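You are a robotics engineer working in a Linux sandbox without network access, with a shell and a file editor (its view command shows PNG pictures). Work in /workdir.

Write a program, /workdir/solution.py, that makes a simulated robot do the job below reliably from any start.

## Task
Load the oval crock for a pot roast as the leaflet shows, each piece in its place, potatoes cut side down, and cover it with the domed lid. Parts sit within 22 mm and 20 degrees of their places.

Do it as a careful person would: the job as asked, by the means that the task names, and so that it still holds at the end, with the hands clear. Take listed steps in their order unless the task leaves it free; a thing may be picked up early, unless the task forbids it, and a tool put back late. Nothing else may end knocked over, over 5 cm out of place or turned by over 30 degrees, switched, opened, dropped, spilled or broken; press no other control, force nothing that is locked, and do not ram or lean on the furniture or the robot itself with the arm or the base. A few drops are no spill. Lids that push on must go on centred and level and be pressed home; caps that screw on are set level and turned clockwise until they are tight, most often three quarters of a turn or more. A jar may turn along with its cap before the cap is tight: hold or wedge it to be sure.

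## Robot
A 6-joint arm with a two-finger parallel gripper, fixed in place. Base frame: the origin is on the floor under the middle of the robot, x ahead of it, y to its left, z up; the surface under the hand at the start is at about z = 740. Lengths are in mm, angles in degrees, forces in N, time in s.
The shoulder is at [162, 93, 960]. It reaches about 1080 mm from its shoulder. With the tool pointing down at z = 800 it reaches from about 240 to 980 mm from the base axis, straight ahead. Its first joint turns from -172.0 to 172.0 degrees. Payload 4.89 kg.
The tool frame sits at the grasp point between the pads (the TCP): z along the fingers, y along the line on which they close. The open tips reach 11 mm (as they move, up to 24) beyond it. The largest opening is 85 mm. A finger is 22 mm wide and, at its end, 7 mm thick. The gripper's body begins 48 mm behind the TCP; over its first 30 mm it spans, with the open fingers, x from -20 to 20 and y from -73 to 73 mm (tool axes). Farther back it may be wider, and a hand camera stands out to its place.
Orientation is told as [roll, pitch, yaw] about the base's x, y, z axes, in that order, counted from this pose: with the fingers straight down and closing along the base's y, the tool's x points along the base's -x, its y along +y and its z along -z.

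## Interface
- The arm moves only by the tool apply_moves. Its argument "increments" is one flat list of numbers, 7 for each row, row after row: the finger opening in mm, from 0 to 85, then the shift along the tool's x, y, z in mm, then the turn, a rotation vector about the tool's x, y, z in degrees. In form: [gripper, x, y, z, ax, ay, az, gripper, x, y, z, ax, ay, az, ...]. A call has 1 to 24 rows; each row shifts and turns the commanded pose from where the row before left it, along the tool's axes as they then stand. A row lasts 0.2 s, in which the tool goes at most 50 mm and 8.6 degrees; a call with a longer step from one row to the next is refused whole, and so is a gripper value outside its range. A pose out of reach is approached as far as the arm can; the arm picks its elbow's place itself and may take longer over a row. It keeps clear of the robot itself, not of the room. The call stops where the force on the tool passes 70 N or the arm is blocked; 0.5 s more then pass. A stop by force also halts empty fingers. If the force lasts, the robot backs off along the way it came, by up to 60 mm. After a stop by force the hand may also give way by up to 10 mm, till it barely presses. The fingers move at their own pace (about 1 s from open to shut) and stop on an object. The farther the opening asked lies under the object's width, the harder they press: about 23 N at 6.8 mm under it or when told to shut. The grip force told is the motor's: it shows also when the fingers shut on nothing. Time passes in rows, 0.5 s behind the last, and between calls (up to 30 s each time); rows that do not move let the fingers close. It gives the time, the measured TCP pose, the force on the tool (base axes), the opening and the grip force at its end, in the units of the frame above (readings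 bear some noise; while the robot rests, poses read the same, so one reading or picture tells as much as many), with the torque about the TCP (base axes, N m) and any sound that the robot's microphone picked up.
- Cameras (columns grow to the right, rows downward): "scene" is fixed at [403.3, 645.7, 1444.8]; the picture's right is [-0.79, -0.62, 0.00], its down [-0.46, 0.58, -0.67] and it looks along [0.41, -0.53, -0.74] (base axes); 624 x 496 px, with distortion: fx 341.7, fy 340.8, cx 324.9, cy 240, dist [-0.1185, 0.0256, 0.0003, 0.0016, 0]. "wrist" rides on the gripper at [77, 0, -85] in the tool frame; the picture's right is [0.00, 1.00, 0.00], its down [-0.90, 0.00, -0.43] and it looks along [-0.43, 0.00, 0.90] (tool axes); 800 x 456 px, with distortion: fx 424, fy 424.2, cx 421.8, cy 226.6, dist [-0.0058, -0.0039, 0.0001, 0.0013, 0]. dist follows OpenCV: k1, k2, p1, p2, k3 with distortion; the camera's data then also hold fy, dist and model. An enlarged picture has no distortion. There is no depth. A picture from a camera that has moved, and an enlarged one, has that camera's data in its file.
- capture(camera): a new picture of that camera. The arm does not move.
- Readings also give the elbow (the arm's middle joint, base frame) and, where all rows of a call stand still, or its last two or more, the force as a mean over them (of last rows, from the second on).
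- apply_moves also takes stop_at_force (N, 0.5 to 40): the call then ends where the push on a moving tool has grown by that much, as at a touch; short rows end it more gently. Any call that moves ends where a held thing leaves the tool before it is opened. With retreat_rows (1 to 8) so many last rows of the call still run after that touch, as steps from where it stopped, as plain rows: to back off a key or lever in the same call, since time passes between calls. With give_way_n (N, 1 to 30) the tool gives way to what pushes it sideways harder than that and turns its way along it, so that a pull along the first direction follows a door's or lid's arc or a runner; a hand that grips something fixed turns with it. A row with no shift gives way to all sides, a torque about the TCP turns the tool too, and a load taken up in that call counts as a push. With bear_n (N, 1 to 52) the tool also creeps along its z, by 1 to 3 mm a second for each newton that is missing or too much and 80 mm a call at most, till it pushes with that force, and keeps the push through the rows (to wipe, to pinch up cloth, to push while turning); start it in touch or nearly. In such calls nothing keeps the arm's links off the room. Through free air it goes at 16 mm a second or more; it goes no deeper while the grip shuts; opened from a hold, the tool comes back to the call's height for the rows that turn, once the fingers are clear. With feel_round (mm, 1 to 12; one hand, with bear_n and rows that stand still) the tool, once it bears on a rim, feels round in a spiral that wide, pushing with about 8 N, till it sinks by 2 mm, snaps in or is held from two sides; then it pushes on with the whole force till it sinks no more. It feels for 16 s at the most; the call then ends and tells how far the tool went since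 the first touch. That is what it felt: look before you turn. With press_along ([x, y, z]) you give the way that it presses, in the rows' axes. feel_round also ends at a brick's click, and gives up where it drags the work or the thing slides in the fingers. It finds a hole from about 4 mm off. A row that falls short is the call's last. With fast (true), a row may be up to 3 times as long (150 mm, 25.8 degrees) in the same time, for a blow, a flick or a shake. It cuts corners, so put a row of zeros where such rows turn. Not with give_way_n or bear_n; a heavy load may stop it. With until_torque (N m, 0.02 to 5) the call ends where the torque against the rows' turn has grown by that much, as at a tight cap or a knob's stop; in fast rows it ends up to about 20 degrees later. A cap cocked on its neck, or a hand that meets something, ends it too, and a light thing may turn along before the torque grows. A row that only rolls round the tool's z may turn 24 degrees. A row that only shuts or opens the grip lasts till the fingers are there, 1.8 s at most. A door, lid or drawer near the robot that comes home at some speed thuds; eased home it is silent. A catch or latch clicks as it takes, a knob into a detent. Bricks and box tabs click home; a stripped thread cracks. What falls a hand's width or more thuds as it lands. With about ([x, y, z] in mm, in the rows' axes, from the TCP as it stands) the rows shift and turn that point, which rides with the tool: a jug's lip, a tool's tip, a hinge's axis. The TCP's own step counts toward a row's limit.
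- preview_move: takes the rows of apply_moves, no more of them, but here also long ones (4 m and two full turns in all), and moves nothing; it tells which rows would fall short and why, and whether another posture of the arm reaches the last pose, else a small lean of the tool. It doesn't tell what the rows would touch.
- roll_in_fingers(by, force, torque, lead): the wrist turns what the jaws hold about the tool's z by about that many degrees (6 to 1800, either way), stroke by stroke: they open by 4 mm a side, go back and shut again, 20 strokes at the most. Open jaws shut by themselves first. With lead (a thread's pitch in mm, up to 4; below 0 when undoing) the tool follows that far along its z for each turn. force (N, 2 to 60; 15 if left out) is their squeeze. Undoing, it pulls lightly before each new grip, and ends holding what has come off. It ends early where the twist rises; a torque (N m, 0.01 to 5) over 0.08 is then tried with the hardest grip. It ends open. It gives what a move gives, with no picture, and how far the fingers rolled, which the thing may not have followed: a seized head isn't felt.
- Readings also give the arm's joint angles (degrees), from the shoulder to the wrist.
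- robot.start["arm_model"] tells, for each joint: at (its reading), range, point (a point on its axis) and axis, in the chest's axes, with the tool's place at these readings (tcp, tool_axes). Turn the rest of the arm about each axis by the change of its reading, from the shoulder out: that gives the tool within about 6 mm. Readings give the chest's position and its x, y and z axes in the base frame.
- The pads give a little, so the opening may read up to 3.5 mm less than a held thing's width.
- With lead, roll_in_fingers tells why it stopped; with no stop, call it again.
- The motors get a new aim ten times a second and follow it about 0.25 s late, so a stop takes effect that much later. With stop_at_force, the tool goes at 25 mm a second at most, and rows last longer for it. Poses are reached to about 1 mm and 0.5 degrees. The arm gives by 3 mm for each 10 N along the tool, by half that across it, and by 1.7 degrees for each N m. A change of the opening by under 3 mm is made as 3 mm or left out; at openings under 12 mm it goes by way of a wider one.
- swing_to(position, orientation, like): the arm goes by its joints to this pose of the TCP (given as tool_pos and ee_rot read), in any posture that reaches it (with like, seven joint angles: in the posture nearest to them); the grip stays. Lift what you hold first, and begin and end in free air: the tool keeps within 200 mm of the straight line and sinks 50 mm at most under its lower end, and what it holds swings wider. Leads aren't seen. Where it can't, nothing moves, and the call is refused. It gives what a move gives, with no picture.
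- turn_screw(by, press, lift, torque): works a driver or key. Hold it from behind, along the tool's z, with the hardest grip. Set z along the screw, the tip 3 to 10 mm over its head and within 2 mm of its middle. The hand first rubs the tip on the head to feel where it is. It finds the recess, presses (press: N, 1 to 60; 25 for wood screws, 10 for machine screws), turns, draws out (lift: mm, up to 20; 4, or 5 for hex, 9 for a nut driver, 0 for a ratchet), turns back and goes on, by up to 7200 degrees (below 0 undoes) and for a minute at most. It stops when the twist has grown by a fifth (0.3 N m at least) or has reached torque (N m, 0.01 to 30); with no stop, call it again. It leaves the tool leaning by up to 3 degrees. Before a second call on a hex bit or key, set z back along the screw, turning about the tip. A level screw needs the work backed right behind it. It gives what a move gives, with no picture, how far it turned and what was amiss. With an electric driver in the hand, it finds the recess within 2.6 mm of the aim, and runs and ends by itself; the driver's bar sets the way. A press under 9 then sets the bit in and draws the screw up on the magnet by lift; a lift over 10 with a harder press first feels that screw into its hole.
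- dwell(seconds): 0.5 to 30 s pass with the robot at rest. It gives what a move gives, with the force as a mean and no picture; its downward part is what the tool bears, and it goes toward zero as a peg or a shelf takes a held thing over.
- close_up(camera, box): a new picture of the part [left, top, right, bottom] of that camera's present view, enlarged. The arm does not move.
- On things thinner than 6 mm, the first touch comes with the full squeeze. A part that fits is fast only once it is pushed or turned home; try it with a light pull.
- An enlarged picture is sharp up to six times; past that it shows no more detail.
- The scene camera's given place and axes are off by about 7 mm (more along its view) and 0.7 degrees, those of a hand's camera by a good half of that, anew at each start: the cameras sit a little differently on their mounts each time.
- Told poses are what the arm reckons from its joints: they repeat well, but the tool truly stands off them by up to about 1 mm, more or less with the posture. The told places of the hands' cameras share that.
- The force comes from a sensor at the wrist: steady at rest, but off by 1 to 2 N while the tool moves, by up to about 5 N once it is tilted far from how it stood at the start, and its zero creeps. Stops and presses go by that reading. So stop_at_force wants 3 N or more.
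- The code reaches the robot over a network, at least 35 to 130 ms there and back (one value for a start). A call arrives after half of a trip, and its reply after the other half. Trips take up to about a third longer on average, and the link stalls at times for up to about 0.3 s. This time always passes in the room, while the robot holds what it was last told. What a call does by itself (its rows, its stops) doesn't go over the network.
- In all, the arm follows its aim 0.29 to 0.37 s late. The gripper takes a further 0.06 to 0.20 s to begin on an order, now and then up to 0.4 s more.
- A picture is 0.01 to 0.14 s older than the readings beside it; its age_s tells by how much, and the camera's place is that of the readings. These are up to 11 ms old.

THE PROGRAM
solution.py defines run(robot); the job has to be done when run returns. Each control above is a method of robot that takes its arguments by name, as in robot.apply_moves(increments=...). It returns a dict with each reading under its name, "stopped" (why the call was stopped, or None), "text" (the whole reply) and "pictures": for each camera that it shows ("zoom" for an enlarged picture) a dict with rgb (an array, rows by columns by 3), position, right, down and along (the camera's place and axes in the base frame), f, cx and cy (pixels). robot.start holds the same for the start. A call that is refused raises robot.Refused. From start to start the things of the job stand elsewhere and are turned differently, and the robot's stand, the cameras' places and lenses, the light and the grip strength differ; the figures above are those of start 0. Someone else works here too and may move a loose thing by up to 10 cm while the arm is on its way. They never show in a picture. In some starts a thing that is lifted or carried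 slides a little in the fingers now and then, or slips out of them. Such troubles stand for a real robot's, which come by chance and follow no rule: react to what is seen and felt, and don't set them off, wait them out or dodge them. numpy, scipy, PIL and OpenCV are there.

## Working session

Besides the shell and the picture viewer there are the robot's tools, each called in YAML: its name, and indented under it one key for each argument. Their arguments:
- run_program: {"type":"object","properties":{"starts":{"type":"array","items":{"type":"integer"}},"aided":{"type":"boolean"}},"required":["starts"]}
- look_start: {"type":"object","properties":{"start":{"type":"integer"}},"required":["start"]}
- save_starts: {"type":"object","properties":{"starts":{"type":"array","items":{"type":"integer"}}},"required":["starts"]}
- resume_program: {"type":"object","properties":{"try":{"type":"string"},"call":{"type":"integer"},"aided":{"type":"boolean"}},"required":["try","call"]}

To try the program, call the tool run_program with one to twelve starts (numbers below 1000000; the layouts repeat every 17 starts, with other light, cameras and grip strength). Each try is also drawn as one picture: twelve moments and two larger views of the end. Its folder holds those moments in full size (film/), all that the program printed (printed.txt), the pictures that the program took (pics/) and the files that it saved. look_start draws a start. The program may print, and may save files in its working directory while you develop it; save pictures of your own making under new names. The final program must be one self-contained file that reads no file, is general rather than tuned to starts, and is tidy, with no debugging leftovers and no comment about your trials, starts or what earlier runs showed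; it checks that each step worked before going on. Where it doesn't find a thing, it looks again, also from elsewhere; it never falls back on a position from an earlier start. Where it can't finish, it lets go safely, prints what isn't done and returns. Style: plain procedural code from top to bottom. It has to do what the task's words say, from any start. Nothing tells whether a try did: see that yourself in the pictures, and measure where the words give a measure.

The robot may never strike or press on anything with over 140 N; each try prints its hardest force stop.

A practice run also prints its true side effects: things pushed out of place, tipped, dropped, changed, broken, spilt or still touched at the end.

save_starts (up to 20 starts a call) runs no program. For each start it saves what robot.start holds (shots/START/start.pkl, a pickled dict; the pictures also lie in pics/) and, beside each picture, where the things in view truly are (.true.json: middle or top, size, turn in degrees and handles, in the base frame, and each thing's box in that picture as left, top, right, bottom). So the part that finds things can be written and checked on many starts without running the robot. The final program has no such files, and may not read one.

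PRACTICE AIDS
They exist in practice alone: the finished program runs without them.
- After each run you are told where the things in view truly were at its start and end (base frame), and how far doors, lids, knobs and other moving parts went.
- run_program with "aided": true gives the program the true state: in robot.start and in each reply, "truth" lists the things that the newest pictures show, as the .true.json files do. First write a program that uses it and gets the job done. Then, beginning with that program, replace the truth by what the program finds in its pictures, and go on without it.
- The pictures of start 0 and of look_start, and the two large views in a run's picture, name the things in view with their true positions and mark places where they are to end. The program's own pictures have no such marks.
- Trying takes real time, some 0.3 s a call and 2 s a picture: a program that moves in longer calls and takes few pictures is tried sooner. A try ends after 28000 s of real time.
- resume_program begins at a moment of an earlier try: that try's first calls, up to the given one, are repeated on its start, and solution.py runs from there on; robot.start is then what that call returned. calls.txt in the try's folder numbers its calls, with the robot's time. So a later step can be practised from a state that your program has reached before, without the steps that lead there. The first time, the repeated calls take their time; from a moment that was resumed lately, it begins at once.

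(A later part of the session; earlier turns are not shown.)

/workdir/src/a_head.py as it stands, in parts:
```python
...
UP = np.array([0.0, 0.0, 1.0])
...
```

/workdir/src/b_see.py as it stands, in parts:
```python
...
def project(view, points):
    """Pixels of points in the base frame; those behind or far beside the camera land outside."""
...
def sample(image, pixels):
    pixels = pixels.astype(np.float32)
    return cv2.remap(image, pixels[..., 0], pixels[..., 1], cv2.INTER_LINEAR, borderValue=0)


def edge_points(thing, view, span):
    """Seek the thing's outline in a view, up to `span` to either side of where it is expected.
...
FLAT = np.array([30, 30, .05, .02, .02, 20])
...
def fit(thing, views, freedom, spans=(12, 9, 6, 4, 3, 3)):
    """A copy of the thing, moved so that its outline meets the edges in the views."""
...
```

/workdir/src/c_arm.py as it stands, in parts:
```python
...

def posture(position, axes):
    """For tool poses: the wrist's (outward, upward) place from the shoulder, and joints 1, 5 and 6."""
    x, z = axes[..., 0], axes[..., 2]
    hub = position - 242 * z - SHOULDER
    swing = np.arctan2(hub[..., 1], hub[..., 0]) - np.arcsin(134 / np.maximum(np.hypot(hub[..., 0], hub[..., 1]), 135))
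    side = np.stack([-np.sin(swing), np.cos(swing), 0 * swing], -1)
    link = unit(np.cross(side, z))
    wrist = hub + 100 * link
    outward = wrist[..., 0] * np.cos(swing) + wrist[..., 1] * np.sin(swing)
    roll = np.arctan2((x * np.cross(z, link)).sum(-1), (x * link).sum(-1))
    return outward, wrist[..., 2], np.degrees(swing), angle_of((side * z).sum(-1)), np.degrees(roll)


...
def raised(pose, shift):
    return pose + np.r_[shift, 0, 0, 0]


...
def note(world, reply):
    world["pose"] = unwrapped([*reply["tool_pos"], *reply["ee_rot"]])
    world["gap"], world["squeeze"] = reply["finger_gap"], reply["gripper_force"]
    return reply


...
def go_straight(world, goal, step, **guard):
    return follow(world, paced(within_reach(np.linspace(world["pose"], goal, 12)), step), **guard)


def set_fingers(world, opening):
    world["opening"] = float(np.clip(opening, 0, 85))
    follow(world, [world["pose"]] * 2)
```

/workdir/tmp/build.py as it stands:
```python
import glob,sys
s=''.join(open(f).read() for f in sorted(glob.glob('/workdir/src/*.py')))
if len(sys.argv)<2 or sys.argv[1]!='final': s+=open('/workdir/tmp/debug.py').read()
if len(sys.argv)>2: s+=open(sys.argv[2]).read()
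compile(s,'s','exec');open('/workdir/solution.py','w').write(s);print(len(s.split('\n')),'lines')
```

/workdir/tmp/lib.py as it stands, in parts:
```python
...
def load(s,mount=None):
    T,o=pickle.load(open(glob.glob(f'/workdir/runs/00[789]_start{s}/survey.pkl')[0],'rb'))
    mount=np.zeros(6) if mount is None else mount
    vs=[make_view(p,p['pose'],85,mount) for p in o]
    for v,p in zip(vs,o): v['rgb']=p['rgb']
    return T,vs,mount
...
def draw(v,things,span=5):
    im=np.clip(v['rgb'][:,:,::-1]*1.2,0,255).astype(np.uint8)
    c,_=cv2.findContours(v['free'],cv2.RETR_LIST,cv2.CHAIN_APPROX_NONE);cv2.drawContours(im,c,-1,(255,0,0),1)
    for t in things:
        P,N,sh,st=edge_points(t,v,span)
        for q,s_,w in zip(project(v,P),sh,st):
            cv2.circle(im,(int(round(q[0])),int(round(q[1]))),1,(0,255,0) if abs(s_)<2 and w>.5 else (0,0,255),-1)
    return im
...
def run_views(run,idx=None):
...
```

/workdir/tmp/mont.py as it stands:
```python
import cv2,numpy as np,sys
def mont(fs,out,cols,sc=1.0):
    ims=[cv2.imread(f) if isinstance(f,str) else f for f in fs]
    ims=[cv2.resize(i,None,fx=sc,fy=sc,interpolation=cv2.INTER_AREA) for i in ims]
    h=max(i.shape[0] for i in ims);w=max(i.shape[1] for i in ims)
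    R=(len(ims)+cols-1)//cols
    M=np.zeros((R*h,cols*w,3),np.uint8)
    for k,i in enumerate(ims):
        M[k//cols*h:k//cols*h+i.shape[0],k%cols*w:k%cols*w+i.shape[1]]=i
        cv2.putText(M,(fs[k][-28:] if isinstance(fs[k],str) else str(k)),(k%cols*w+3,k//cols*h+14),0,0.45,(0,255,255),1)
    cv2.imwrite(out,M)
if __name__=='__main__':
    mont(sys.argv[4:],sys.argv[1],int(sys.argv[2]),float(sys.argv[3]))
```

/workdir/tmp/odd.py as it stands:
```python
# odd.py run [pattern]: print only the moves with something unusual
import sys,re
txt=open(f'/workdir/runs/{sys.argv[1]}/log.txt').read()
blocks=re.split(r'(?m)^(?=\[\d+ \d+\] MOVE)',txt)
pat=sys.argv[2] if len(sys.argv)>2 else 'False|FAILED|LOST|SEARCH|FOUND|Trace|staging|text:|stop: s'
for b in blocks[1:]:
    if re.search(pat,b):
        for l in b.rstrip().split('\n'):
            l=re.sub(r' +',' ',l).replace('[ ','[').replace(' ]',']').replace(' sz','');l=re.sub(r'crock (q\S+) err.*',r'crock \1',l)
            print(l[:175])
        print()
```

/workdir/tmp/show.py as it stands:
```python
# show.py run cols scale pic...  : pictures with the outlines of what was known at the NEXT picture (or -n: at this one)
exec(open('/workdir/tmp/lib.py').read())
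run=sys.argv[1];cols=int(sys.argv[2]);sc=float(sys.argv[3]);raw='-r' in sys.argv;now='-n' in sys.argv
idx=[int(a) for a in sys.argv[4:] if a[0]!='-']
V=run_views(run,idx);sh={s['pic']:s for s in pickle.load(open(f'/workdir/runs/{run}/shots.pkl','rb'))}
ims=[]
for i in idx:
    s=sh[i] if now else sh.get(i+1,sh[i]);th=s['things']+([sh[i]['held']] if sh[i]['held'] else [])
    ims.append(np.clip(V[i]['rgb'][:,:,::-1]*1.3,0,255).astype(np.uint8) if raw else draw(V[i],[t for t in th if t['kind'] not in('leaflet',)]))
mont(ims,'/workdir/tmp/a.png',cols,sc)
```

```bash
cd /workdir; python3 tmp/odd.py 014_start4 | cut -c1-200 | head -60
```

```text
[157 347] MOVE potato[479.9 9.5 761.5] y-7 t0 q1.00 -> [684.7 447.7 757.5] cost 0.2 [0. 0. 352.5] [0. 0. 232.5] 
[159 352] aim pic 41 (array([2.2, -0.5, 0.]), 0) q1.00 err[1.1 -1. 0.5] ty95.0 tt0
[162 357] fingers 27 -> 40.3 (30.7 N) [482.3 8.4 774.7 0.1 0.1 -14.4] F [-0.2 -0.1 0.4]
[163 358] pick True gap 40.3 F [-0.1 0.1 -0.8]
[164 361] stop: stopped in row 9: the held thing left the tool; the commanded pose is now the measured one [561.8 181.4 843.8] F [0.2 -0.2 -0.2]
[164 361] TRAVEL FAILED [561.8 181.4 843.8 -0.3 0. -23.9] [684.6 447.1 800.8 0. 0. -38.5]
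[164 361] PUT FAILED gap 27.1
[168 367] FOUND potato[522.8 112.8 758.1] y3 t21 q1.00 err[-0.2 0.8 1.1] ty82.0 tt18
[170 373] inspected pic 44 potato[522.8 112.8 758.1] y3 t21 q1.00 err[-0.2 0.8 1.1] ty82.0 tt18 crock q0.98

[170 373] MOVE potato[522.8 112.8 758.1] y3 t21 q1.00 -> [682.1 445.7 757.5] cost 0.4 [0. 0. 67.5] [0. 0. 232.5] 
[172 379] aim pic 45 None q1.00 err[98.8 -9.2 7.1] ty152.0 tt0
[172 379] pick False gap 56.9 F [0.3 -0.3 0.6]
[176 386] LOST potato[522.8 112.8 758.1] y3 t21 q1.00 err[98.8 -9.2 7.1] ty152.0 tt0
[176 386] FOUND potato[423.1 121.3 751.5] y1 t0 q1.00 err[-0.9 -0.7 0.5] ty152.0 tt0
```

```bash
cd /workdir; python3 tmp/show.py 014_start3 2 1.0 50 52 80 105 -r; cp tmp/a.png tmp/s1.png; grep -n "inspected" runs/014_start4/log.txt | sed 's/.*crock q/q/' | tr -s ' ' | cut -c1-40 | tr '\n' ';'
```

```text
q0.97 err[ 0.2 -0.2 0.1] ty;q0.97 err[ 0.3 -0.3 0.1] ty;q0.98 err[-0.2 -0.2 0.1] ty;q0.98 err[-0.3 -0.1 0.1] ty;q0.97 err[ 0.3 -0.2 0.1] ty;q0.97 err[ 0.1 -0.3 0.1] ty;q0.97 err[ 0. -0.2 0.1] ty;q0.98 err[0.1 0.2 0.1] ty-91;q0.97 err[ 0.2 -0.3 0.1] ty;q0.98 err[-0.1 -0. 0.1] ty;q0.97 err[ 0.2 -0.9 0.1] ty;q0.98 err[-0.1 -0.4 0.1] ty;q0.97 err[ 0.2 -0.5 0.1] ty;q0.97 err[ 0.1 -0.4 0.1] ty;q0.97 err[ 0.1 -0.5 0.1] ty;q0.98 err[-0.1 0.2 0.1] ty;q0.98 err[-0.4 -0.2 0.1] ty;q0.97 err[ 0.2 -0.5 0.2] ty;q0.97 err[ 0.2 -0.2 0.2] ty;q0.97 err[ 0.1 -0.2 0.2] ty;q0.97 err[0.4 0. 0.2] ty-91;
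```

View /workdir/tmp/s1.png

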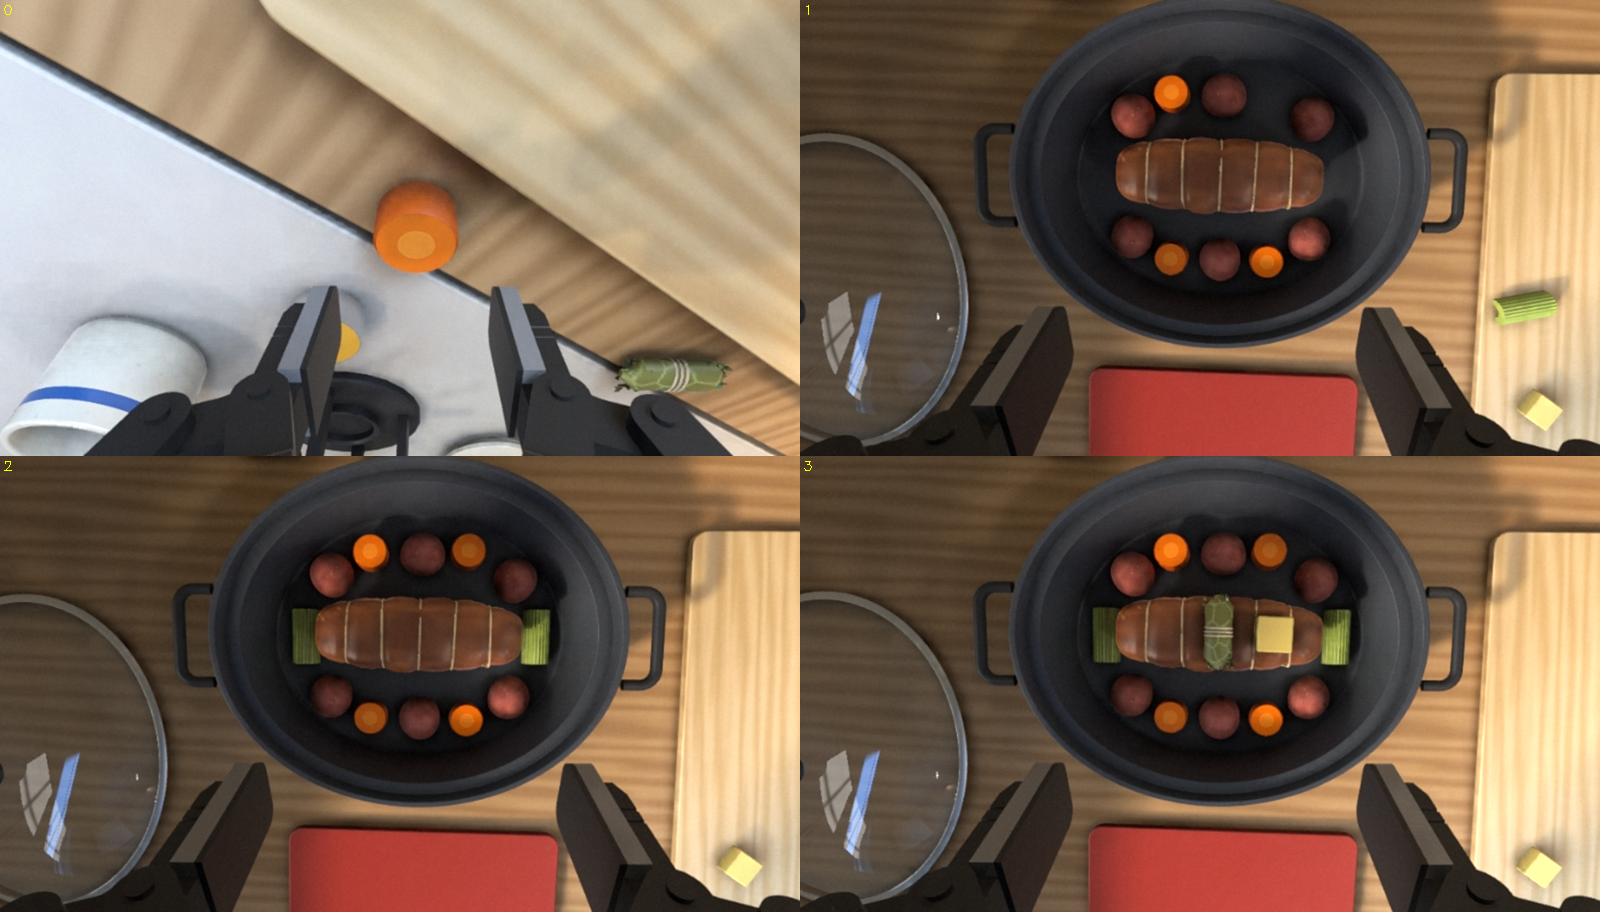

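```bash
cd /workdir
cat > tmp/t9.py <<'E'
exec(open('/workdir/tmp/lib.py').read())
np.set_printoptions(precision=2,suppress=True,linewidth=170)
for run,pic in (('014_start3',80),('014_start1',-1),('014_start2',-1),('014_start4',-1),('010_start0',-1)):
    sh=pickle.load(open(f'/workdir/runs/{run}/shots.pkl','rb'))
    if pic<0:
        c=[s for s in sh if s['gap']>80 and not s['held'] and sum(t['kind']=='celery' and t['centre'][2]<755.5 for t in s['things'])>=1]
        pic=c[-2]['pic']
    v=run_views(run,[pic])[pic];s=v['shot']
    print(run,pic)
    crock=[t for t in s['things'] if t['kind']=='crock'][0]
    for t in s['things']:
        if t['kind'] in('potato',) and np.linalg.norm(t['centre']-crock['centre'])<150:
            a=np.radians(np.arange(0,360,15));d=np.c_[np.cos(a),np.sin(a),0*a]
            i=sample(v['channels'],project(v,t['centre']+d*16-5*UP)[None])[0];o=sample(v['channels'],project(v,t['centre']+d*24-8*UP)[None])[0]
            c=sample(v['channels'],project(v,t['centre']+d*7+8*UP)[None])[0]
            print('  in',np.median(i,0),'mid',np.median(c,0),'out',np.median(o,0),'q %.2f'%fit(dict(t,views=[]),[v],FLAT)['quality'])
E
python3 tmp/t9.py
```

```text
014_start3 80
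  in [0.5  0.34 3.8 ] mid [0.47 0.33 4.1 ] out [0.12 0.01 2.87] q 0.68
  in [0.48 0.4  3.88] mid [0.5  0.43 4.43] out [0.11 0.03 2.98] q 0.72
  in [0.48 0.35 3.48] mid [0.47 0.36 3.89] out [0.09 0.01 2.92] q 0.95
  in [0.47 0.36 3.52] mid [0.47 0.33 3.9 ] out [0.08 0.   3.02] q 0.95
  in [0.48 0.36 3.67] mid [0.49 0.37 3.95] out [0.08 0.02 2.91] q 0.72
  in [0.5  0.43 3.91] mid [0.5  0.44 4.23] out [0.16 0.09 2.86] q 0.57
014_start1 84
  in [0.42 0.31 4.14] mid [0.43 0.31 4.43] out [ 0.02 -0.01  3.55] q 0.93
  in [0.44 0.42 4.31] mid [0.42 0.4  4.71] out [0.01 0.01 3.56] q 0.78
  in [0.42 0.27 3.68] mid [0.4  0.26 4.14] out [-0.01 -0.08  3.36] q 0.88
  in [0.4  0.29 3.83] mid [0.41 0.28 4.14] out [-0.01 -0.05  3.4 ] q 0.90
  in [0.41 0.3  3.9 ] mid [0.41 0.29 4.16] out [ 0.   -0.03  3.27] q 0.78
  in [0.41 0.29 3.65] mid [0.38 0.28 4.  ] out [ 0.01 -0.01  3.06] q 0.90
014_start2 76
  in [0.46 0.28 3.79] mid [0.44 0.28 4.23] out [ 0.07 -0.04  3.13] q 0.97
  in [0.46 0.28 3.93] mid [0.45 0.26 4.27] out [ 0.06 -0.07  2.99] q 0.78
  in [0.43 0.27 3.56] mid [0.44 0.27 3.93] out [ 0.03 -0.05  2.84] q 0.93
  in [0.44 0.26 3.73] mid [0.44 0.27 4.2 ] out [ 0.06 -0.05  2.83] q 0.88
  in [0.45 0.27 3.79] mid [0.45 0.27 4.16] out [ 0.04 -0.09  3.46] q 0.88
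  in [0.44 0.27 3.75] mid [0.44 0.26 4.17] out [ 0.03 -0.09  3.35] q 0.88
014_start4 77
  in [0.46 0.32 3.93] mid [0.47 0.32 4.31] out [0.1  0.03 3.25] q 0.80
  in [0.48 0.31 4.09] mid [0.46 0.31 4.45] out [ 0.08 -0.03  3.32] q 0.72
  in [0.43 0.29 3.76] mid [0.45 0.3  4.07] out [0.08 0.   3.12] q 0.80
  in [0.44 0.28 3.88] mid [0.45 0.29 4.39] out [ 0.06 -0.04  3.2 ] q 0.95
  in [0.49 0.32 3.97] mid [0.45 0.31 4.3 ] out [0.1  0.02 3.47] q 0.97
  in [0.45 0.31 3.93] mid [0.46 0.3  4.22] out [ 0.06 -0.03  3.3 ] q 0.82
010_start0 70
  in [0.45 0.37 3.73] mid [0.43 0.35 4.07] out [0.06 0.02 3.14] q 0.82
  in [0.46 0.36 3.83] mid [0.43 0.35 4.17] out [0.03 0.01 3.23] q 0.88
  in [0.41 0.35 3.65] mid [0.43 0.34 3.86] out [0.04 0.02 3.05] q 0.82
  in [0.43 0.34 3.63] mid [0.41 0.35 4.07] out [ 0.03 -0.01  3.01] q 1.00
  in [0.44 0.35 3.64] mid [0.44 0.35 3.93] out [0.06 0.02 3.07] q 1.00
  in [0.44 0.36 3.7 ] mid [0.42 0.34 4.04] out [ 0.03 -0.01  3.11] q 1.00
```

```bash
cd /workdir; cat > tmp/t9.py <<'E'
exec(open('/workdir/tmp/lib.py').read())
np.set_printoptions(precision=1,suppress=True,linewidth=220)
run,pic='014_start3',80
v=run_views(run,[pic])[pic];s=v['shot']
crock=[t for t in s['things'] if t['kind']=='crock'][0]
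L=[]
for t in s['things']:
    if t['kind'] in('potato','carrot') and np.linalg.norm(t['centre']-crock['centre'])<150:
        f=fit(dict(t,views=[]),[v],FLAT);L.append(f)
        P,N,sh,st=edge_points(f,v,5);print(t['kind'],'%.2f'%f['quality'],sh[::2],st.min())
im=draw(v,L)[50:330,270:580]
red=np.clip((v['channels'][50:330,270:580,0]+.2)*255,0,255).astype(np.uint8)
cv2.imwrite('/workdir/tmp/a.png',cv2.resize(np.hstack([im,cv2.cvtColor(red,cv2.COLOR_GRAY2BGR)]),None,fx=2.5,fy=2.5,interpolation=cv2.INTER_NEAREST))
E
python3 tmp/t9.py
```

```text
potato 0.68 [2.8 2.  3.4 3.1 3.  2.2 1.6 1.6 0.7 1.3 1.5 2.2 1.  1.1 0.9 0.9 1.7 2.7 3.4 3.1] 1.0
potato 0.72 [2.5 1.8 1.7 1.2 1.  1.2 1.6 1.1 1.4 0.8 0.8 0.3 1.  1.7 2.1 3.5 4.3 5.1 4.1 4.1] 1.0
potato 0.95 [1.4 0.8 0.7 1.2 1.6 2.5 2.4 2.1 1.6 0.4 0.8 1.5 1.8 1.6 1.9 1.  1.2 1.7 0.9 2. ] 1.0
potato 0.95 [1.6 0.6 1.3 1.4 1.5 2.1 1.8 0.8 1.1 1.1 1.3 2.1 2.7 2.  1.4 1.  1.  1.2 1.9 0.8] 1.0
potato 0.72 [ 1.2  1.3  1.   1.3  0.7 -0.1  0.6  2.6  3.1  3.9  3.9  3.3  2.7  1.2  1.   0.6  0.3  0.9  2.1  1.8] 1.0
carrot 0.85 [1.2 1.3 1.1 1.  0.7 0.7 1.  1.  1.1 1.7 2.2 2.9 3.1 2.8 1.5 0.9 0.8 0.9 1.6 1.6] 1.0
carrot 0.78 [2.6 2.  1.6 1.  1.1 0.9 1.  1.3 1.7 2.  2.3 2.6 1.9 0.9 0.9 1.4 2.  2.9 3.3 3.4] 1.0
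carrot 0.75 [3.3 2.1 1.3 0.7 0.9 0.9 1.8 1.3 1.  1.2 0.8 1.  0.9 1.1 1.4 2.  3.  3.8 4.  4. ] 1.0
potato 0.57 [2.9 1.8 0.9 1.7 1.3 0.9 0.6 0.7 0.7 0.8 1.8 2.4 3.1 3.  3.  2.7 3.7 3.8 3.1 3.6] 0.21875038146972559
carrot 0.95 [1.5 1.8 1.9 1.3 0.8 0.6 0.6 0.7 0.8 1.3 1.9 2.8 2.  1.4 0.8 0.7 0.8 0.7 0.9 1.2] 1.0
```

View /workdir/tmp/a.png

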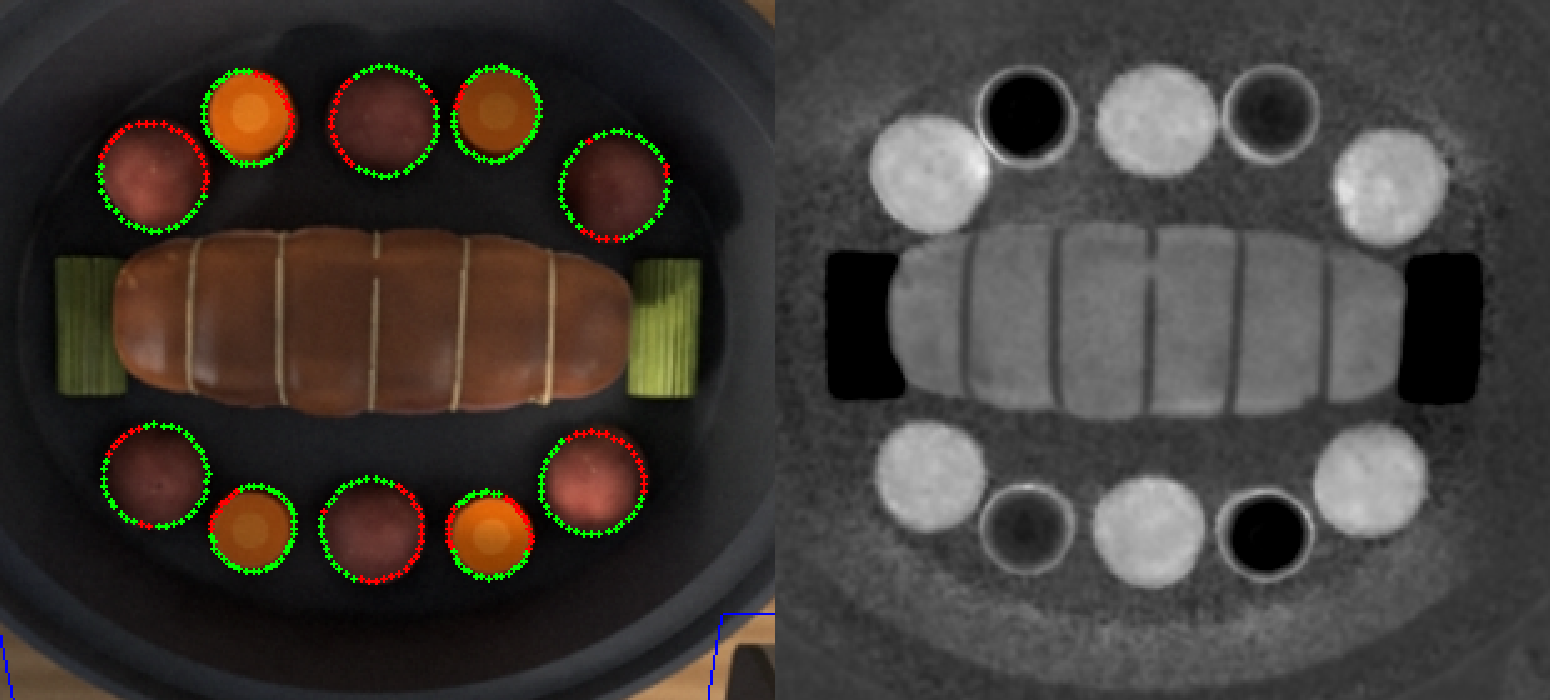

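```bash
cd /workdir; python3 tmp/odd.py 014_start2 'MOVE butter' | cut -c1-170; grep -h fingers runs/014_start2/log.txt | cut -c1-50 | head -30 | tr -s ' ' | tr '\n' ';'; sed -n 295,304p runs/014_start2/calls.txt | cut -c1-300
```

```text
[292 652] MOVE butter[749.4 -140.6 756.4] y8 t0 q1.00 -> [834.4 237.8 824.8] cost 0.1 [0. 0. 0.] [0. 0. 270.] 
[295 659] aim pic 65 (array([0.5, -0.2, -0.]), 0) q1.00 
[298 664] stop: stopped in row 2: the held thing left the tool; the commanded pose is now the measured one [750. -141. 775.4] F [-2.2 0.3 -0.3]
[298 664] fingers 26 -> 26.4 (0.0 N) [750. -141. 775.4 0.1 -0.1 7.1] F [-2.2 0.3 -0.3]
[299 666] fingers 34 -> 34.4 (0.0 N) [750. -141. 775.4 0.1 -0.1 7.1] F [-2. 0.2 -0.1]
[300 667] fingers 25 -> 24.4 (0.0 N) [750. -141. 775.4 0.1 -0.1 7.1] F [-2. 0.4 -0.6]
[301 668] fingers 34 -> 34.4 (0.1 N) [750. -141. 775.4 0.1 -0.1 7.1] F [-2.3 0.6 -0.2]
[302 670] fingers 24 -> 23.6 (0.7 N) [750. -141. 775.4 0.1 -0.1 7.1] F [-1.8 0.2 -0.3]
[303 671] fingers 34 -> 33.6 (0.1 N) [750. -141. 775.4 0.1 -0.1 7.1] F [-2.2 0.6 -0.1]
[304 672] fingers 44 -> 43.6 (0.1 N) [750. -141. 775.4 0.1 -0.1 7.1] F [-1.9 0.4 -0.1]
[305 673] pick False gap 43.6 F [-2.1 0. 0.3]

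[309 679] MOVE butter[749.6 -141.2 756.4] y5 t0 q0.94 -> [834.4 237.8 824.8] cost 0.2 [0. 0. 270.] [0. 0. 270.] 
[311 683] aim pic 68 (array([-0.3, -1.9, -0.]), 2) q0.72 
[314 688] stop: stopped in row 2: the held thing left the tool; the commanded pose is now the measured one [748.7 -142.8 775.] F [-1.9 -1.2 0.8]
[314 688] fingers 26 -> 26.4 (0.2 N) [748.7 -142.8 775. -0.1 0.1 -82.9] F [-1.9 -1.2 0.8]
[315 690] fingers 34 -> 34.4 (0.0 N) [748.7 -142.8 775. -0.1 0.1 -82.9] F [-1.7 -1.3 1.]
[316 691] fingers 25 -> 24.4 (0.1 N) [748.7 -142.8 775. -0.1 0.1 -82.9] F [-1.7 -1.3 1.]
[317 692] fingers 34 -> 34.4 (0.1 N) [748.7 -142.8 775. -0.1 0.1 -82.9] F [-1.5 -1.2 0.9]
[318 694] fingers 24 -> 24.0 (1.5 N) [748.7 -142.8 775. -0.1 0.1 -82.9] F [-1.7 -1.5 1.1]
[319 695] pick True gap 23.6 F [-1.2 -0.6 0.]
[321 700] set_down pic 69 [834. 237.2 843.4 0. 0. -1.2] 
[324 705] fingers 34 -> 33.6 (0.0 N) [834.7 237.4 842.4 0. 0.1 -0.8] F [-2.1 -1.5 3.7]
[328 713] inspected pic 70 butter[831.9 237.2 824.4] y88 t6 q0.90 crock q0.98

[328 713] MOVE butter[531.1 10.6 746.5] y-12 t0 q1.00 -> [836.6 327.8 825.] cost 0.1 [0. 0. 0.] [0. 0. 270.] 
[331 722] aim pic 71 (array([0.9, -0.3, 0.]), 0) q1.00 
[334 727] stop: stopped in row 2: the held thing left the tool; the commanded pose is now the measured one [532.3 10.9 765.4] F [-1.6 0.1 0.6]
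[334 727] fingers 26 -> 33.1 (0.9 N) [532.3 10.9 765.4 0.3 -0.1 -12.4] F [-1.6 0.1 0.6]
[335 728] fingers 34 -> 33.6 (0.0 N) [532.3 10.9 765.4 0.3 -0.1 -12.4] F [-1.4 -0.3 0.7]
[336 729] fingers 25 -> 24.8 (0.1 N) [532.3 10.9 765.4 0.3 -0.1 -12.4] F [-1.3 -0.4 0.5]
[337 731] fingers 34 -> 33.6 (0.2 N) [532.3 11. 765.4 0.3 -0.1 -12.4] F [-1.6 -0.3 0.4]
[338 732] fingers 24 -> 24.0 (0.4 N) [532.3 10.9 765.4 0.3 -0.1 -12.4] F [-1.4 -0.4 0.2]
[339 734] fingers 34 -> 34.0 (0.1 N) [532.3 10.9 765.4 0.3 -0.1 -12.4] F [-1.3 -0.4 0.6]
[340 735] fingers 44 -> 43.9 (0.2 N) [532.3 10.9 765.4 0.3 -0.1 -12.4] F [-1.3 -0.2 0.4]
[341 736] pick False gap 43.9 F [-2. 0. 0.9]

[345 742] MOVE butter[531.8 10.8 746.5] y-11 t0 q1.00 -> [836.6 327.8 825.] cost 6.6 [0. 5. 270.] [0. 5. 270.] 
[347 746] aim pic 74 (array([-0.8, -0.8, -0.]), -1) q0.97 
[350 751] fingers 26 -> 27.1 (3.9 N) [530.8 8.3 772.2 0.4 5.4 -101.8] F [-1. -0.4 0.8]
[351 752] pick True gap 27.1 F [-1.8 -1. 0.2]
[353 757] set_down pic 75 [838.1 328.1 850.9 0. 5. -1.4] 
[355 761] stop: touch [838. 328.6 851.8] F [-1. 0.1 1.7]
[356 763] fingers 34 -> 33.6 (0.0 N) [838. 328.6 851.8 0.1 4.8 -1.7] F [-1.1 0. 0.6]
[360 771] inspected pic 76 butter[835.1 328.2 824.6] y85 t6 q0.97 crock q0.98

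[32 78] fingers 41 -> 47.5 (34.4 N) [ 954.7 -194;[38 90] fingers 61 -> 61.2 (0.1 N) [833.5 284.1 ;[48 112] fingers 41 -> 48.4 (37.1 N) [907.3 -8.;[54 124] fingers 61 -> 60.8 (0.0 N) [837.5 345.2;[63 144] fingers 41 -> 48.8 (37.6 N) [785.5 3.;[69 156] fingers 61 -> 61.2 (0.0 N) [838.4 222.9;[77 172] fingers 53 -> 62.4 (38.7 N) [583.6 313.;[83 182] fingers 73 -> 73.6 (0.0 N) [837. 284.5;[92 202] fingers 27 -> 40.0 (43.5 N) [676. -69.;[98 216] fingers 47 -> 47.5 (0.0 N) [916.5 283.7;[108 239] fingers 27 -> 40.4 (44.0 N) [ 593.3 -2;[114 253] fingers 47 -> 47.2 (0.1 N) [758.4 283.;[124 276] fingers 27 -> 40.4 (43.5 N) [ 616.9 -1;[131 292] fingers 47 -> 47.2 (0.3 N) [895.5 372.;[140 313] fingers 27 -> 40.0 (44.2 N) [575.5 85;[146 326] fingers 47 -> 46.8 (0.0 N) [778.3 197.;[155 347] fingers 27 -> 40.4 (43.6 N) [512.4 175;[161 360] fingers 47 -> 46.8 (0.2 N) [896.5 197.;[171 384] fingers 27 -> 40.4 (44.0 N) [525.4 -87;[177 398] fingers 47 -> 46.8 (0.0 N) [776.6 369.;[187 421] fingers 17 -> 31.2 (43.7 N) [1062.6 ;[193 433] fingers 37 -> 36.8 (0.1 N) [909.8 334.;[203 457] fingers 17 -> 30.8 (43.7 N) [ 812.2 -2;[209 471] fingers 37 -> 37.6 (0.1 N) [914.9 243.;[219 495] fingers 17 -> 30.8 (44.3 N) [755. -65;[225 507] fingers 37 -> 37.6 (0.1 N) [758.6 322.;[235 530] fingers 17 -> 31.2 (44.0 N) [607.6 -5;[241 543] fingers 37 -> 36.8 (0.1 N) [762.1 234.;[251 566] fingers 37 -> 46.4 (37.3 N) [ 919.1 -2;[257 580] fingers 57 -> 57.1 (0.0 N) [838.1 168.;295 659.4 s capture
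296 660.3 s apply_moves
297 662.5 s apply_moves
298 664.4 s apply_moves
299 665.6 s apply_moves
300 666.9 s apply_moves
301 668.3 s apply_moves
302 669.5 s apply_moves
303 670.8 s apply_moves
304 672.0 s apply_moves
```

```bash
cd /workdir; cat > solution.py <<'E'
import numpy as np
def run(robot):
    def f(*gs):
        r=robot.apply_moves(increments=[v for g in gs for v in (g,0,0,0,0,0,0)])
        print(gs,'t %.1f gap %.1f F %.1f'%(r['time'],r['finger_gap'],r['gripper_force']),np.round(r['wrist_force'],1),(r['stopped'] or '')[:50]);return r
    r=robot.capture(camera='wrist');print([(t['name'],t['size']) for t in r.get('truth',[])][:6])
    for g in (36,32.5,29.3,26.2): f(g)
    f(26.2,26.2)
    f(34);f(26);f(34);f(26);f(34);f(26)
    f(44);f(26);f(26)
    f(34);f(26)
    r=robot.capture(camera='wrist');print([(t['name'],t['size']) for t in r.get('truth',[])][:6])
E
```

```text
(no output)
```

resume_program:
  try: "014_start2"
  call: 297
  aided: true

```text
start 2: the program ran to its end; ended at 680 s after 18 calls; force stops 0; side effects: pr onion broken; pr butter broken; picture: runs/015_start2/film.png
truly, at the start (base frame, mm): oval crock middle [837.0, 284.0, 776.0], turned -89.0 degrees; tied roast middle [584.0, 313.0, 779.0], turned -87.0 degrees; domed lid middle [759.0, 722.0, 783.0], turned -93.0 degrees; onion slice middle [909.0, -8.0, 758.0], turned -100.0 degrees; onion slice middle [954.0, -195.0, 757.0], turned 95.0 degrees; onion slice middle [786.0, 5.0, 758.0], turned -162.0 degrees; potato half middle [517.0, 178.0, 758.0], turned -154.0 degrees; potato half middle [593.0, -252.0, 761.0], turned -120.0 degrees; potato half middle [576.0, 87.0, 751.0], turned -22.0 degrees; potato half middle [617.0, -123.0, 761.0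], turned 175.0 degrees; potato half middle [526.0, -86.0, 751.0], turned 162.0 degrees; potato half middle [676.0, -68.0, 761.0], turned -89.0 degrees; carrot slice middle [603.0, -3.0, 760.0], turned -128.0 degrees; carrot slice middle [814.0, -284.0, 750.0], turned 110.0 degrees; carrot slice middle [1068.0, -9.0, 750.0], turned -6.0 degrees; carrot slice middle [750.0, -64.0, 760.0], turned -91.0 degrees
truly, at the end (base frame, mm): oval crock middle [837.0, 284.0, 776.0], turned -89.0 degrees; tied roast middle [836.0, 283.0, 791.0], turned -92.0 degrees; domed lid middle [759.0, 722.0, 783.0], turned -93.0 degrees; onion slice middle [838.0, 346.0, 754.0], turned -34.0 degrees; onion slice middle [837.0, 284.0, 754.0], turned 121.0 degrees; onion slice middle [837.0, 223.0, 754.0], turned -128.0 degrees; potato half middle [757.0, 283.0, 757.0], turned -65.0 degrees; potato half middle [778.0, 198.0, 757.0], turned 55.0 degrees; potato half middle [895.0, 373.0, 757.0], turned -121.0 degrees; potato half middle [776.0, 369.0, 757.0], turned 153.0 degrees; potato half middle [916.0, 284.0, 757.0], turned -65.0 degrees; carrot slice middle [758.0, 238.0, 756.0], turned -131.0 degrees; carrot slice middle [914.0, 331.0, 756.0], turned -13.0 degrees; carrot slice middle [758.0, 330.0, 756.0], turned -121.0 degrees; celery piece middle [838.0, 169.0, 754.0], turned 91.0 degrees; celery piece middle [835.0, 399.0, 754.0], turned -89.0 degrees
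[('oval crock', [426.0, 298.0, 72.0]), ('tied roast', [180.0, 67.0, 58.0]), ('domed lid', [277.0, 332.0, 87.0]), ('onion slice', [55.0, 55.0, 16.0]), ('onion slice', [55.0, 55.0, 16.0]), ('onion slice', [55.0, 55.0, 16.0])]
(36,) t 663.6 gap 36.4 F 0.0 [-1.6  0.3  0.2] 
(32.5,) t 665.0 gap 32.4 F 0.1 [-1.7 -0.2  0.4] 
(29.3,) t 666.4 gap 29.2 F 0.1 [-1.9 -0.1  0.7] 
(26.2,) t 667.8 gap 28.1 F 0.1 [-1.8 -0.2  0.5] 
(26.2, 26.2) t 668.3 gap 26.8 F 0.1 [-1.7 -0.2  0.4] stopped in row 1: the held thing left the tool; th
(34,) t 669.4 gap 33.6 F 0.0 [-1.6 -0.2  0.5] 
(26,) t 670.4 gap 25.6 F 0.0 [-1.4  0.   0.4] 
(34,) t 671.4 gap 33.6 F 0.0 [-1.5 -0.1  0.6] 
(26,) t 672.4 gap 25.6 F 0.0 [-1.7 -0.5  0.6] 
(34,) t 673.5 gap 33.6 F 0.1 [-1.6  0.   0.5] 
(26,) t 674.5 gap 25.6 F 0.0 [-1.6 -0.3  0.6] 
(44,) t 675.7 gap 44.9 F 0.0 [-1.4  0.3  1.1] 
(26,) t 676.9 gap 25.6 F 0.0 [-1.4  0.2  0.7] 
(26,) t 677.8 gap 25.6 F 0.1 [-1.8  0.   0.6] 
(34,) t 678.8 gap 33.6 F 0.1 [-1.6 -0.2  0.6] 
(26,) t 679.8 gap 25.6 F 0.0 [-1.6 -0.3  0.5] 
[('oval crock', [426.0, 298.0, 72.0]), ('tied roast', [180.0, 67.0, 58.0]), ('domed lid', [277.0, 332.0, 87.0]), ('onion slice', [55.0, 55.0, 16.0]), ('onion slice', [55.0, 55.0, 16.0]), ('onion slice', [55.0, 55.0, 16.0])]
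```

```bash
cd /workdir
cat > solution.py <<'E'
import numpy as np
def run(robot):
    def f(*gs):
        return robot.apply_moves(increments=[v for g in gs for v in (g,0,0,0,0,0,0)])
    out=[]
    for g in [36,36.1,36.2,36.3,36.4,36.5,36.6,36.7,36.8,36,36,36,36]:
        a=f(42);r=f(g,g);out.append('%.1f>%.1f(%.1f)'%(g,r['finger_gap'],a['finger_gap']))
    print(' '.join(out));out=[]
    for g in [29,28.6,28.3,28,27.8,27.6,27.4,27.2,27,26.8,26.6,26.4,26.2]:
        r=f(g,g);out.append('%.1f>%.1f F%.1f%s'%(g,r['finger_gap'],r['gripper_force'],'!' if r['stopped'] else ''))
        if r['gripper_force']>5: break
        f(33)
    print(' | '.join(out))
E
```

```text
(no output)
```

resume_program:
  try: "014_start2"
  call: 297

```text
start 2: the program ran to its end; ended at 723 s after 52 calls; force stops 0; side effects: pr onion broken; pr butter broken; picture: runs/016_start2/film.png
truly, at the start (base frame, mm): oval crock middle [837.0, 284.0, 776.0], turned -89.0 degrees; tied roast middle [584.0, 313.0, 779.0], turned -87.0 degrees; domed lid middle [759.0, 722.0, 783.0], turned -93.0 degrees; onion slice middle [909.0, -8.0, 758.0], turned -100.0 degrees; onion slice middle [954.0, -195.0, 757.0], turned 95.0 degrees; onion slice middle [786.0, 5.0, 758.0], turned -162.0 degrees; potato half middle [517.0, 178.0, 758.0], turned -154.0 degrees; potato half middle [593.0, -252.0, 761.0], turned -120.0 degrees; potato half middle [576.0, 87.0, 751.0], turned -22.0 degrees; potato half middle [617.0, -123.0, 761.0], turned 175.0 degrees; potato half middle [526.0, -86.0, 751.0], turned 162.0 degrees; potato half middle [676.0, -68.0, 761.0], turned -89.0 degrees; carrot slice middle [603.0, -3.0, 760.0], turned -128.0 degrees; carrot slice middle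 [814.0, -284.0, 750.0], turned 110.0 degrees; carrot slice middle [1068.0, -9.0, 750.0], turned -6.0 degrees; carrot slice middle [750.0, -64.0, 760.0], turned -91.0 degrees
truly, at the end (base frame, mm): oval crock middle [837.0, 284.0, 776.0], turned -89.0 degrees; tied roast middle [836.0, 283.0, 791.0], turned -92.0 degrees; domed lid middle [759.0, 722.0, 783.0], turned -93.0 degrees; onion slice middle [838.0, 346.0, 754.0], turned -34.0 degrees; onion slice middle [837.0, 284.0, 754.0], turned 121.0 degrees; onion slice middle [837.0, 223.0, 754.0], turned -128.0 degrees; potato half middle [757.0, 283.0, 757.0], turned -65.0 degrees; potato half middle [778.0, 198.0, 757.0], turned 55.0 degrees; potato half middle [895.0, 373.0, 757.0], turned -121.0 degrees; potato half middle [776.0, 369.0, 757.0], turned 153.0 degrees; potato half middle [916.0, 284.0, 757.0], turned -65.0 degrees; carrot slice middle [758.0, 238.0, 756.0], turned -131.0 degrees; carrot slice middle [914.0, 331.0, 756.0], turned -13.0 degrees; carrot slice middle [758.0, 330.0, 756.0], turned -121.0 degrees; celery piece middle [838.0, 169.0, 754.0], turned 91.0 degrees; celery piece middle [835.0, 399.0, 754.0], turned -89.0 degrees
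36.0>36.4(41.2) 36.1>36.4(42.4) 36.2>36.4(42.4) 36.3>36.4(42.4) 36.4>36.4(42.4) 36.5>36.4(42.4) 36.6>36.4(42.4) 36.7>36.4(42.4) 36.8>37.2(42.4) 36.0>36.4(42.4) 36.0>36.4(42.4) 36.0>36.4(42.4) 36.0>36.4(42.4)
29.0>29.2 F0.0 | 28.6>28.3 F0.0 | 28.3>28.3 F0.2 | 28.0>28.3 F0.0 | 27.8>28.3 F0.1 | 27.6>27.6 F1.3 | 27.4>28.1 F1.3 | 27.2>27.6 F2.0 | 27.0>27.6 F1.0 | 26.8>27.1 F2.5 | 26.6>26.8 F0.0! | 26.4>26.8 F0.0 | 26.2>25.9 F0.1
```

```bash
cd /workdir
cat > tmp/t10.py <<'E'
import pickle,numpy as np
for run in ('014_start1','014_start2','014_start3','014_start4'):
    sh=pickle.load(open(f'/workdir/runs/{run}/shots.pkl','rb'));last=None;out=[]
    for s in sh:
        c=[t for t in s['truth'] if 'crock' in t['name']]
        if c:
            k=(tuple(c[0]['centre'][:2]),c[0]['yaw'])
            if k!=last: out.append((s['pic'],k));last=k
    print(run,len(sh),out)
E
python3 tmp/t10.py; tail -22 runs/014_start4/log.txt | cut -c1-170 | tr -s ' '
```

```text
014_start1 87 [(1, ((830.0, 392.0), -90.0)), (87, ((830.0, 393.0), -91.0))]
014_start2 79 [(1, ((837.0, 284.0), -89.0)), (79, ((839.0, 283.0), -90.0))]
014_start3 127 [(1, ((847.0, 363.0), -91.0))]
014_start4 80 [(1, ((742.0, 359.0), -91.0)), (80, ((731.0, 355.0), -91.0))]
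[300 652] fingers 26 -> 27.1 (3.6 N) [ 810.6 -156.6 775.1 -0.1 -0.4 -66.3] F [0.2 0.1 0.3]
[301 653] pick True gap 27.1 F [ 0.1 0.3 -0.7]
[303 658] set_down pic 73 [739.9 311.8 843.7 0. 0. -2.3] 
[305 662] stop: touch [739.6 311.7 843.8] F [0.1 0.5 1.3]
[306 664] fingers 34 -> 34.1 (0.0 N) [739.6 311.7 843.7 -0.2 -0.2 -2.3] F [ 0. 0.3 -0.1]
[309 667] inspected pic 74 butter[738.2 310. 824.4] y89 t6 q1.00 crock q0.97 err[ 0.2 -0.2 0.2] ty
[309 667] MOVE butter[649.7 -90.6 756.4] y7 t0 q1.00 -> [743.2 402. 825. ] cost 0.2 [0. 0. 0.] [ 0. 0. 270.] 
[311 673] aim pic 75 (array([1.1, 0.1, 0. ]), 0) q1.00 
[314 677] fingers 26 -> 27.1 (2.2 N) [650.9 -90.4 775.1 -0.3 0.2 7.5] F [0. 0.6 0. ]
[315 679] pick True gap 27.1 F [-0.3 0.5 -0.5]
[317 684] set_down pic 76 [743.2 402. 843.7 0. 0. -2.3] 
[319 688] stop: touch [743.1 401.8 843.6] F [0.1 0.4 0.3]
[320 690] fingers 34 -> 34.1 (0.1 N) [743.1 401.8 843.6 0. 0. -2.1] F [ 0. 0.2 -0.2]
[323 693] inspected pic 77 butter[742.1 401. 824.7] y-2 t6 q0.97 crock q0.97 err[ 0.1 -0.2 0.2] ty
[323 693] MOVE lid[638.7 735.3 783.5] y2 t0 q1.00 -> [742.1 358.8 843.5] cost 1.0 [ 0. -10. 97.5] [ 0. -10. 277.5] 
[325 699] aim pic 78 (array([ 0.8, -0.5, 0. ]), 0) q0.80 err[-0.5 -1.2 0.5] ty-88.0 tt0 sz
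[328 704] fingers 26 -> 41.5 (31.2 N) [639.4 732.5 827.7 0.4 -9.7 99.5] F [-0.4 -0.9 -0.1]
[329 706] pick True gap 41.5 F [-0.1 0. -7.5]
[331 710] set_down pic 79 [739.6 359.2 889. 0. -10. 6.6] err[-0.6 -0.7 -0.3] ty179.0 tt0 sz
[333 715] stop: touch [739.7 359. 887.5] F [-0.7 0.6 -6.9]
[334 716] fingers 46 -> 46.3 (0.1 N) [739.6 359. 887.6 -0.4 -9.9 6.5] F [-1. 0.9 -0.4]
[337 720] inspected pic 80 lid[732.8 356.7 843.5] y-91 t0 q1.00 err[-0.2 -0.3 0.5] ty179.0 tt0 sz crock q0.97 err[0.4 0. 0.2] ty-91
```

```bash
cd /workdir; cat > tmp/t11.py <<'E'
# edge bias against light difference, from truth-placed potatoes / carrots
exec(open('/workdir/tmp/lib.py').read())
np.set_printoptions(precision=2,suppress=True,linewidth=200)
for run in ('014_start1','014_start2','014_start3','014_start4'):
    sh=pickle.load(open(f'/workdir/runs/{run}/shots.pkl','rb'))
    idx=[s['pic'] for s in sh if s['pic']>16 and not s['held']][::2]
    V=run_views(run,idx);D={}
    for v in V.values():
        for t in v['shot']['things']:
            if t['kind'] in ('potato','carrot','celery','butter','onion','herbs','roast') and t['axes'][2,2]>.999:
                d=np.linalg.norm(t['centre']-v['position'])
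                if d>480: continue
                f=fit(dict(t,views=[]),[v],FLAT,(5,4,3))
                if f['quality']<.5: continue
                P,N,s_,st=edge_points(f,v,5)
                if len(P)<35: continue
                mm=d/v['f']
                L=sample(v['channels'],project(v,P[:,None]+(s_[:,None]+np.array([-4,4])*mm)[...,None]*N[:,None]))[...,2]
                D.setdefault(t['kind'],[]).append((np.median(s_),np.median(L[:,0]-L[:,1])*mm,mm))
    print(run,end=' ')
    for k,a in D.items():
        a=np.array(a);c=np.linalg.lstsq(np.c_[a[:,1],np.ones(len(a))],a[:,0],rcond=None)[0];print(k,len(a),c,'%.2f>%.2f'%(a[:,0].std(),(a[:,0]-a[:,1]*c[0]-c[1]).std()),end='; ')
    print()
E
python3 tmp/t11.py
```

```text
014_start1 potato 51 [1.52 0.62] 0.35>0.22; carrot 13 [0.73 0.66] 0.41>0.26; celery 10 [0.76 0.14] 0.22>0.20; roast 13 [-1.28  0.73] 0.46>0.44; onion 1 [0.15 0.12] 0.00>0.00; butter 4 [ 2.04 -0.23] 0.48>0.21; herbs 2 [1.9  0.03] 0.04>0.00; 
014_start2 carrot 11 [0.79 0.4 ] 0.42>0.15; roast 2 [-1.44  0.45] 0.24>0.00; potato 12 [1.45 0.67] 0.47>0.24; butter 9 [-1.4   0.05] 0.49>0.39; celery 4 [0.29 0.29] 0.26>0.23; herbs 1 [0.36 0.72] 0.00>0.00; 
014_start3 roast 19 [-2.17  0.75] 0.44>0.33; potato 88 [1.5  0.64] 0.46>0.34; carrot 54 [1.09 0.41] 0.45>0.24; butter 13 [ 2.06 -0.37] 0.27>0.23; celery 21 [ 1.03 -0.22] 0.62>0.55; herbs 7 [1.85 0.12] 0.19>0.17; 
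014_start4 celery 12 [ 1.58 -0.37] 0.44>0.28; roast 12 [0.19 0.39] 0.25>0.25; potato 70 [1.62 0.56] 0.39>0.26; butter 3 [ 1.82 -0.11] 0.54>0.08; herbs 3 [ 2.11 -0.04] 0.50>0.06; carrot 34 [1.49 0.07] 0.47>0.29; 
```

```bash
cd /workdir; cat > tmp/x.py <<'E'

def run(robot):
    world = {"robot": robot, "opening": 26.0, "held": None}
    note(world, robot.start)
    def show(tag):
        r=robot.capture(camera='scene')
        r2=robot.dwell(seconds=.5)
        print(tag,np.round(world['pose'],1),np.round(r2['wrist_force'],1),np.round(r2['ft_torque'],2),[(t['name'],t['centre'],t['tilt']) for t in r['truth'] if 'crock' in t['name'] or 'lid' in t['name']])
    show('touch')
    set_fingers(world,46);show('open')
    go_straight(world,raised(world['pose'],10*UP),15);show('up10')
    go_straight(world,raised(world['pose'],40*UP),15);show('up50')
    set_fingers(world,85);show('85')
E
python3 tmp/build.py final tmp/x.py; sed -n 331,338p runs/014_start4/calls.txt; python3 - <<'E'
import pickle
sh=pickle.load(open('/workdir/runs/014_start4/shots.pkl','rb'))
for s in sh[-3:]: print(s['pic'],s['pose'].round(1),s['gap'])
print({t['name']:t['size'] for s in sh for t in s['truth']})
E
```

```text
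1245 lines
331 710.2 s capture
332 711.1 s apply_moves
333 714.8 s apply_moves
334 716.2 s apply_moves
335 717.5 s apply_moves
336 720.1 s apply_moves
337 720.1 s capture
78 [ 6.386e+02  7.332e+02  8.731e+02 -1.000e-01 -1.000e+01  9.950e+01] 56.4
79 [ 7.398e+02  3.584e+02  9.209e+02  4.000e-01 -1.010e+01  6.900e+00] 41.5
80 [ 7.4390e+02  3.5860e+02  1.0652e+03  1.0000e-01  1.0100e+01 -1.0000e-01] 85.2
{'oval crock': [426.0, 298.0, 72.0], 'tied roast': [180.0, 67.0, 58.0], 'domed lid': [277.0, 332.0, 87.0], 'onion slice': [55.0, 55.0, 16.0], 'potato half': [41.0, 41.0, 23.0], 'carrot slice': [31.0, 31.0, 20.0]}
```

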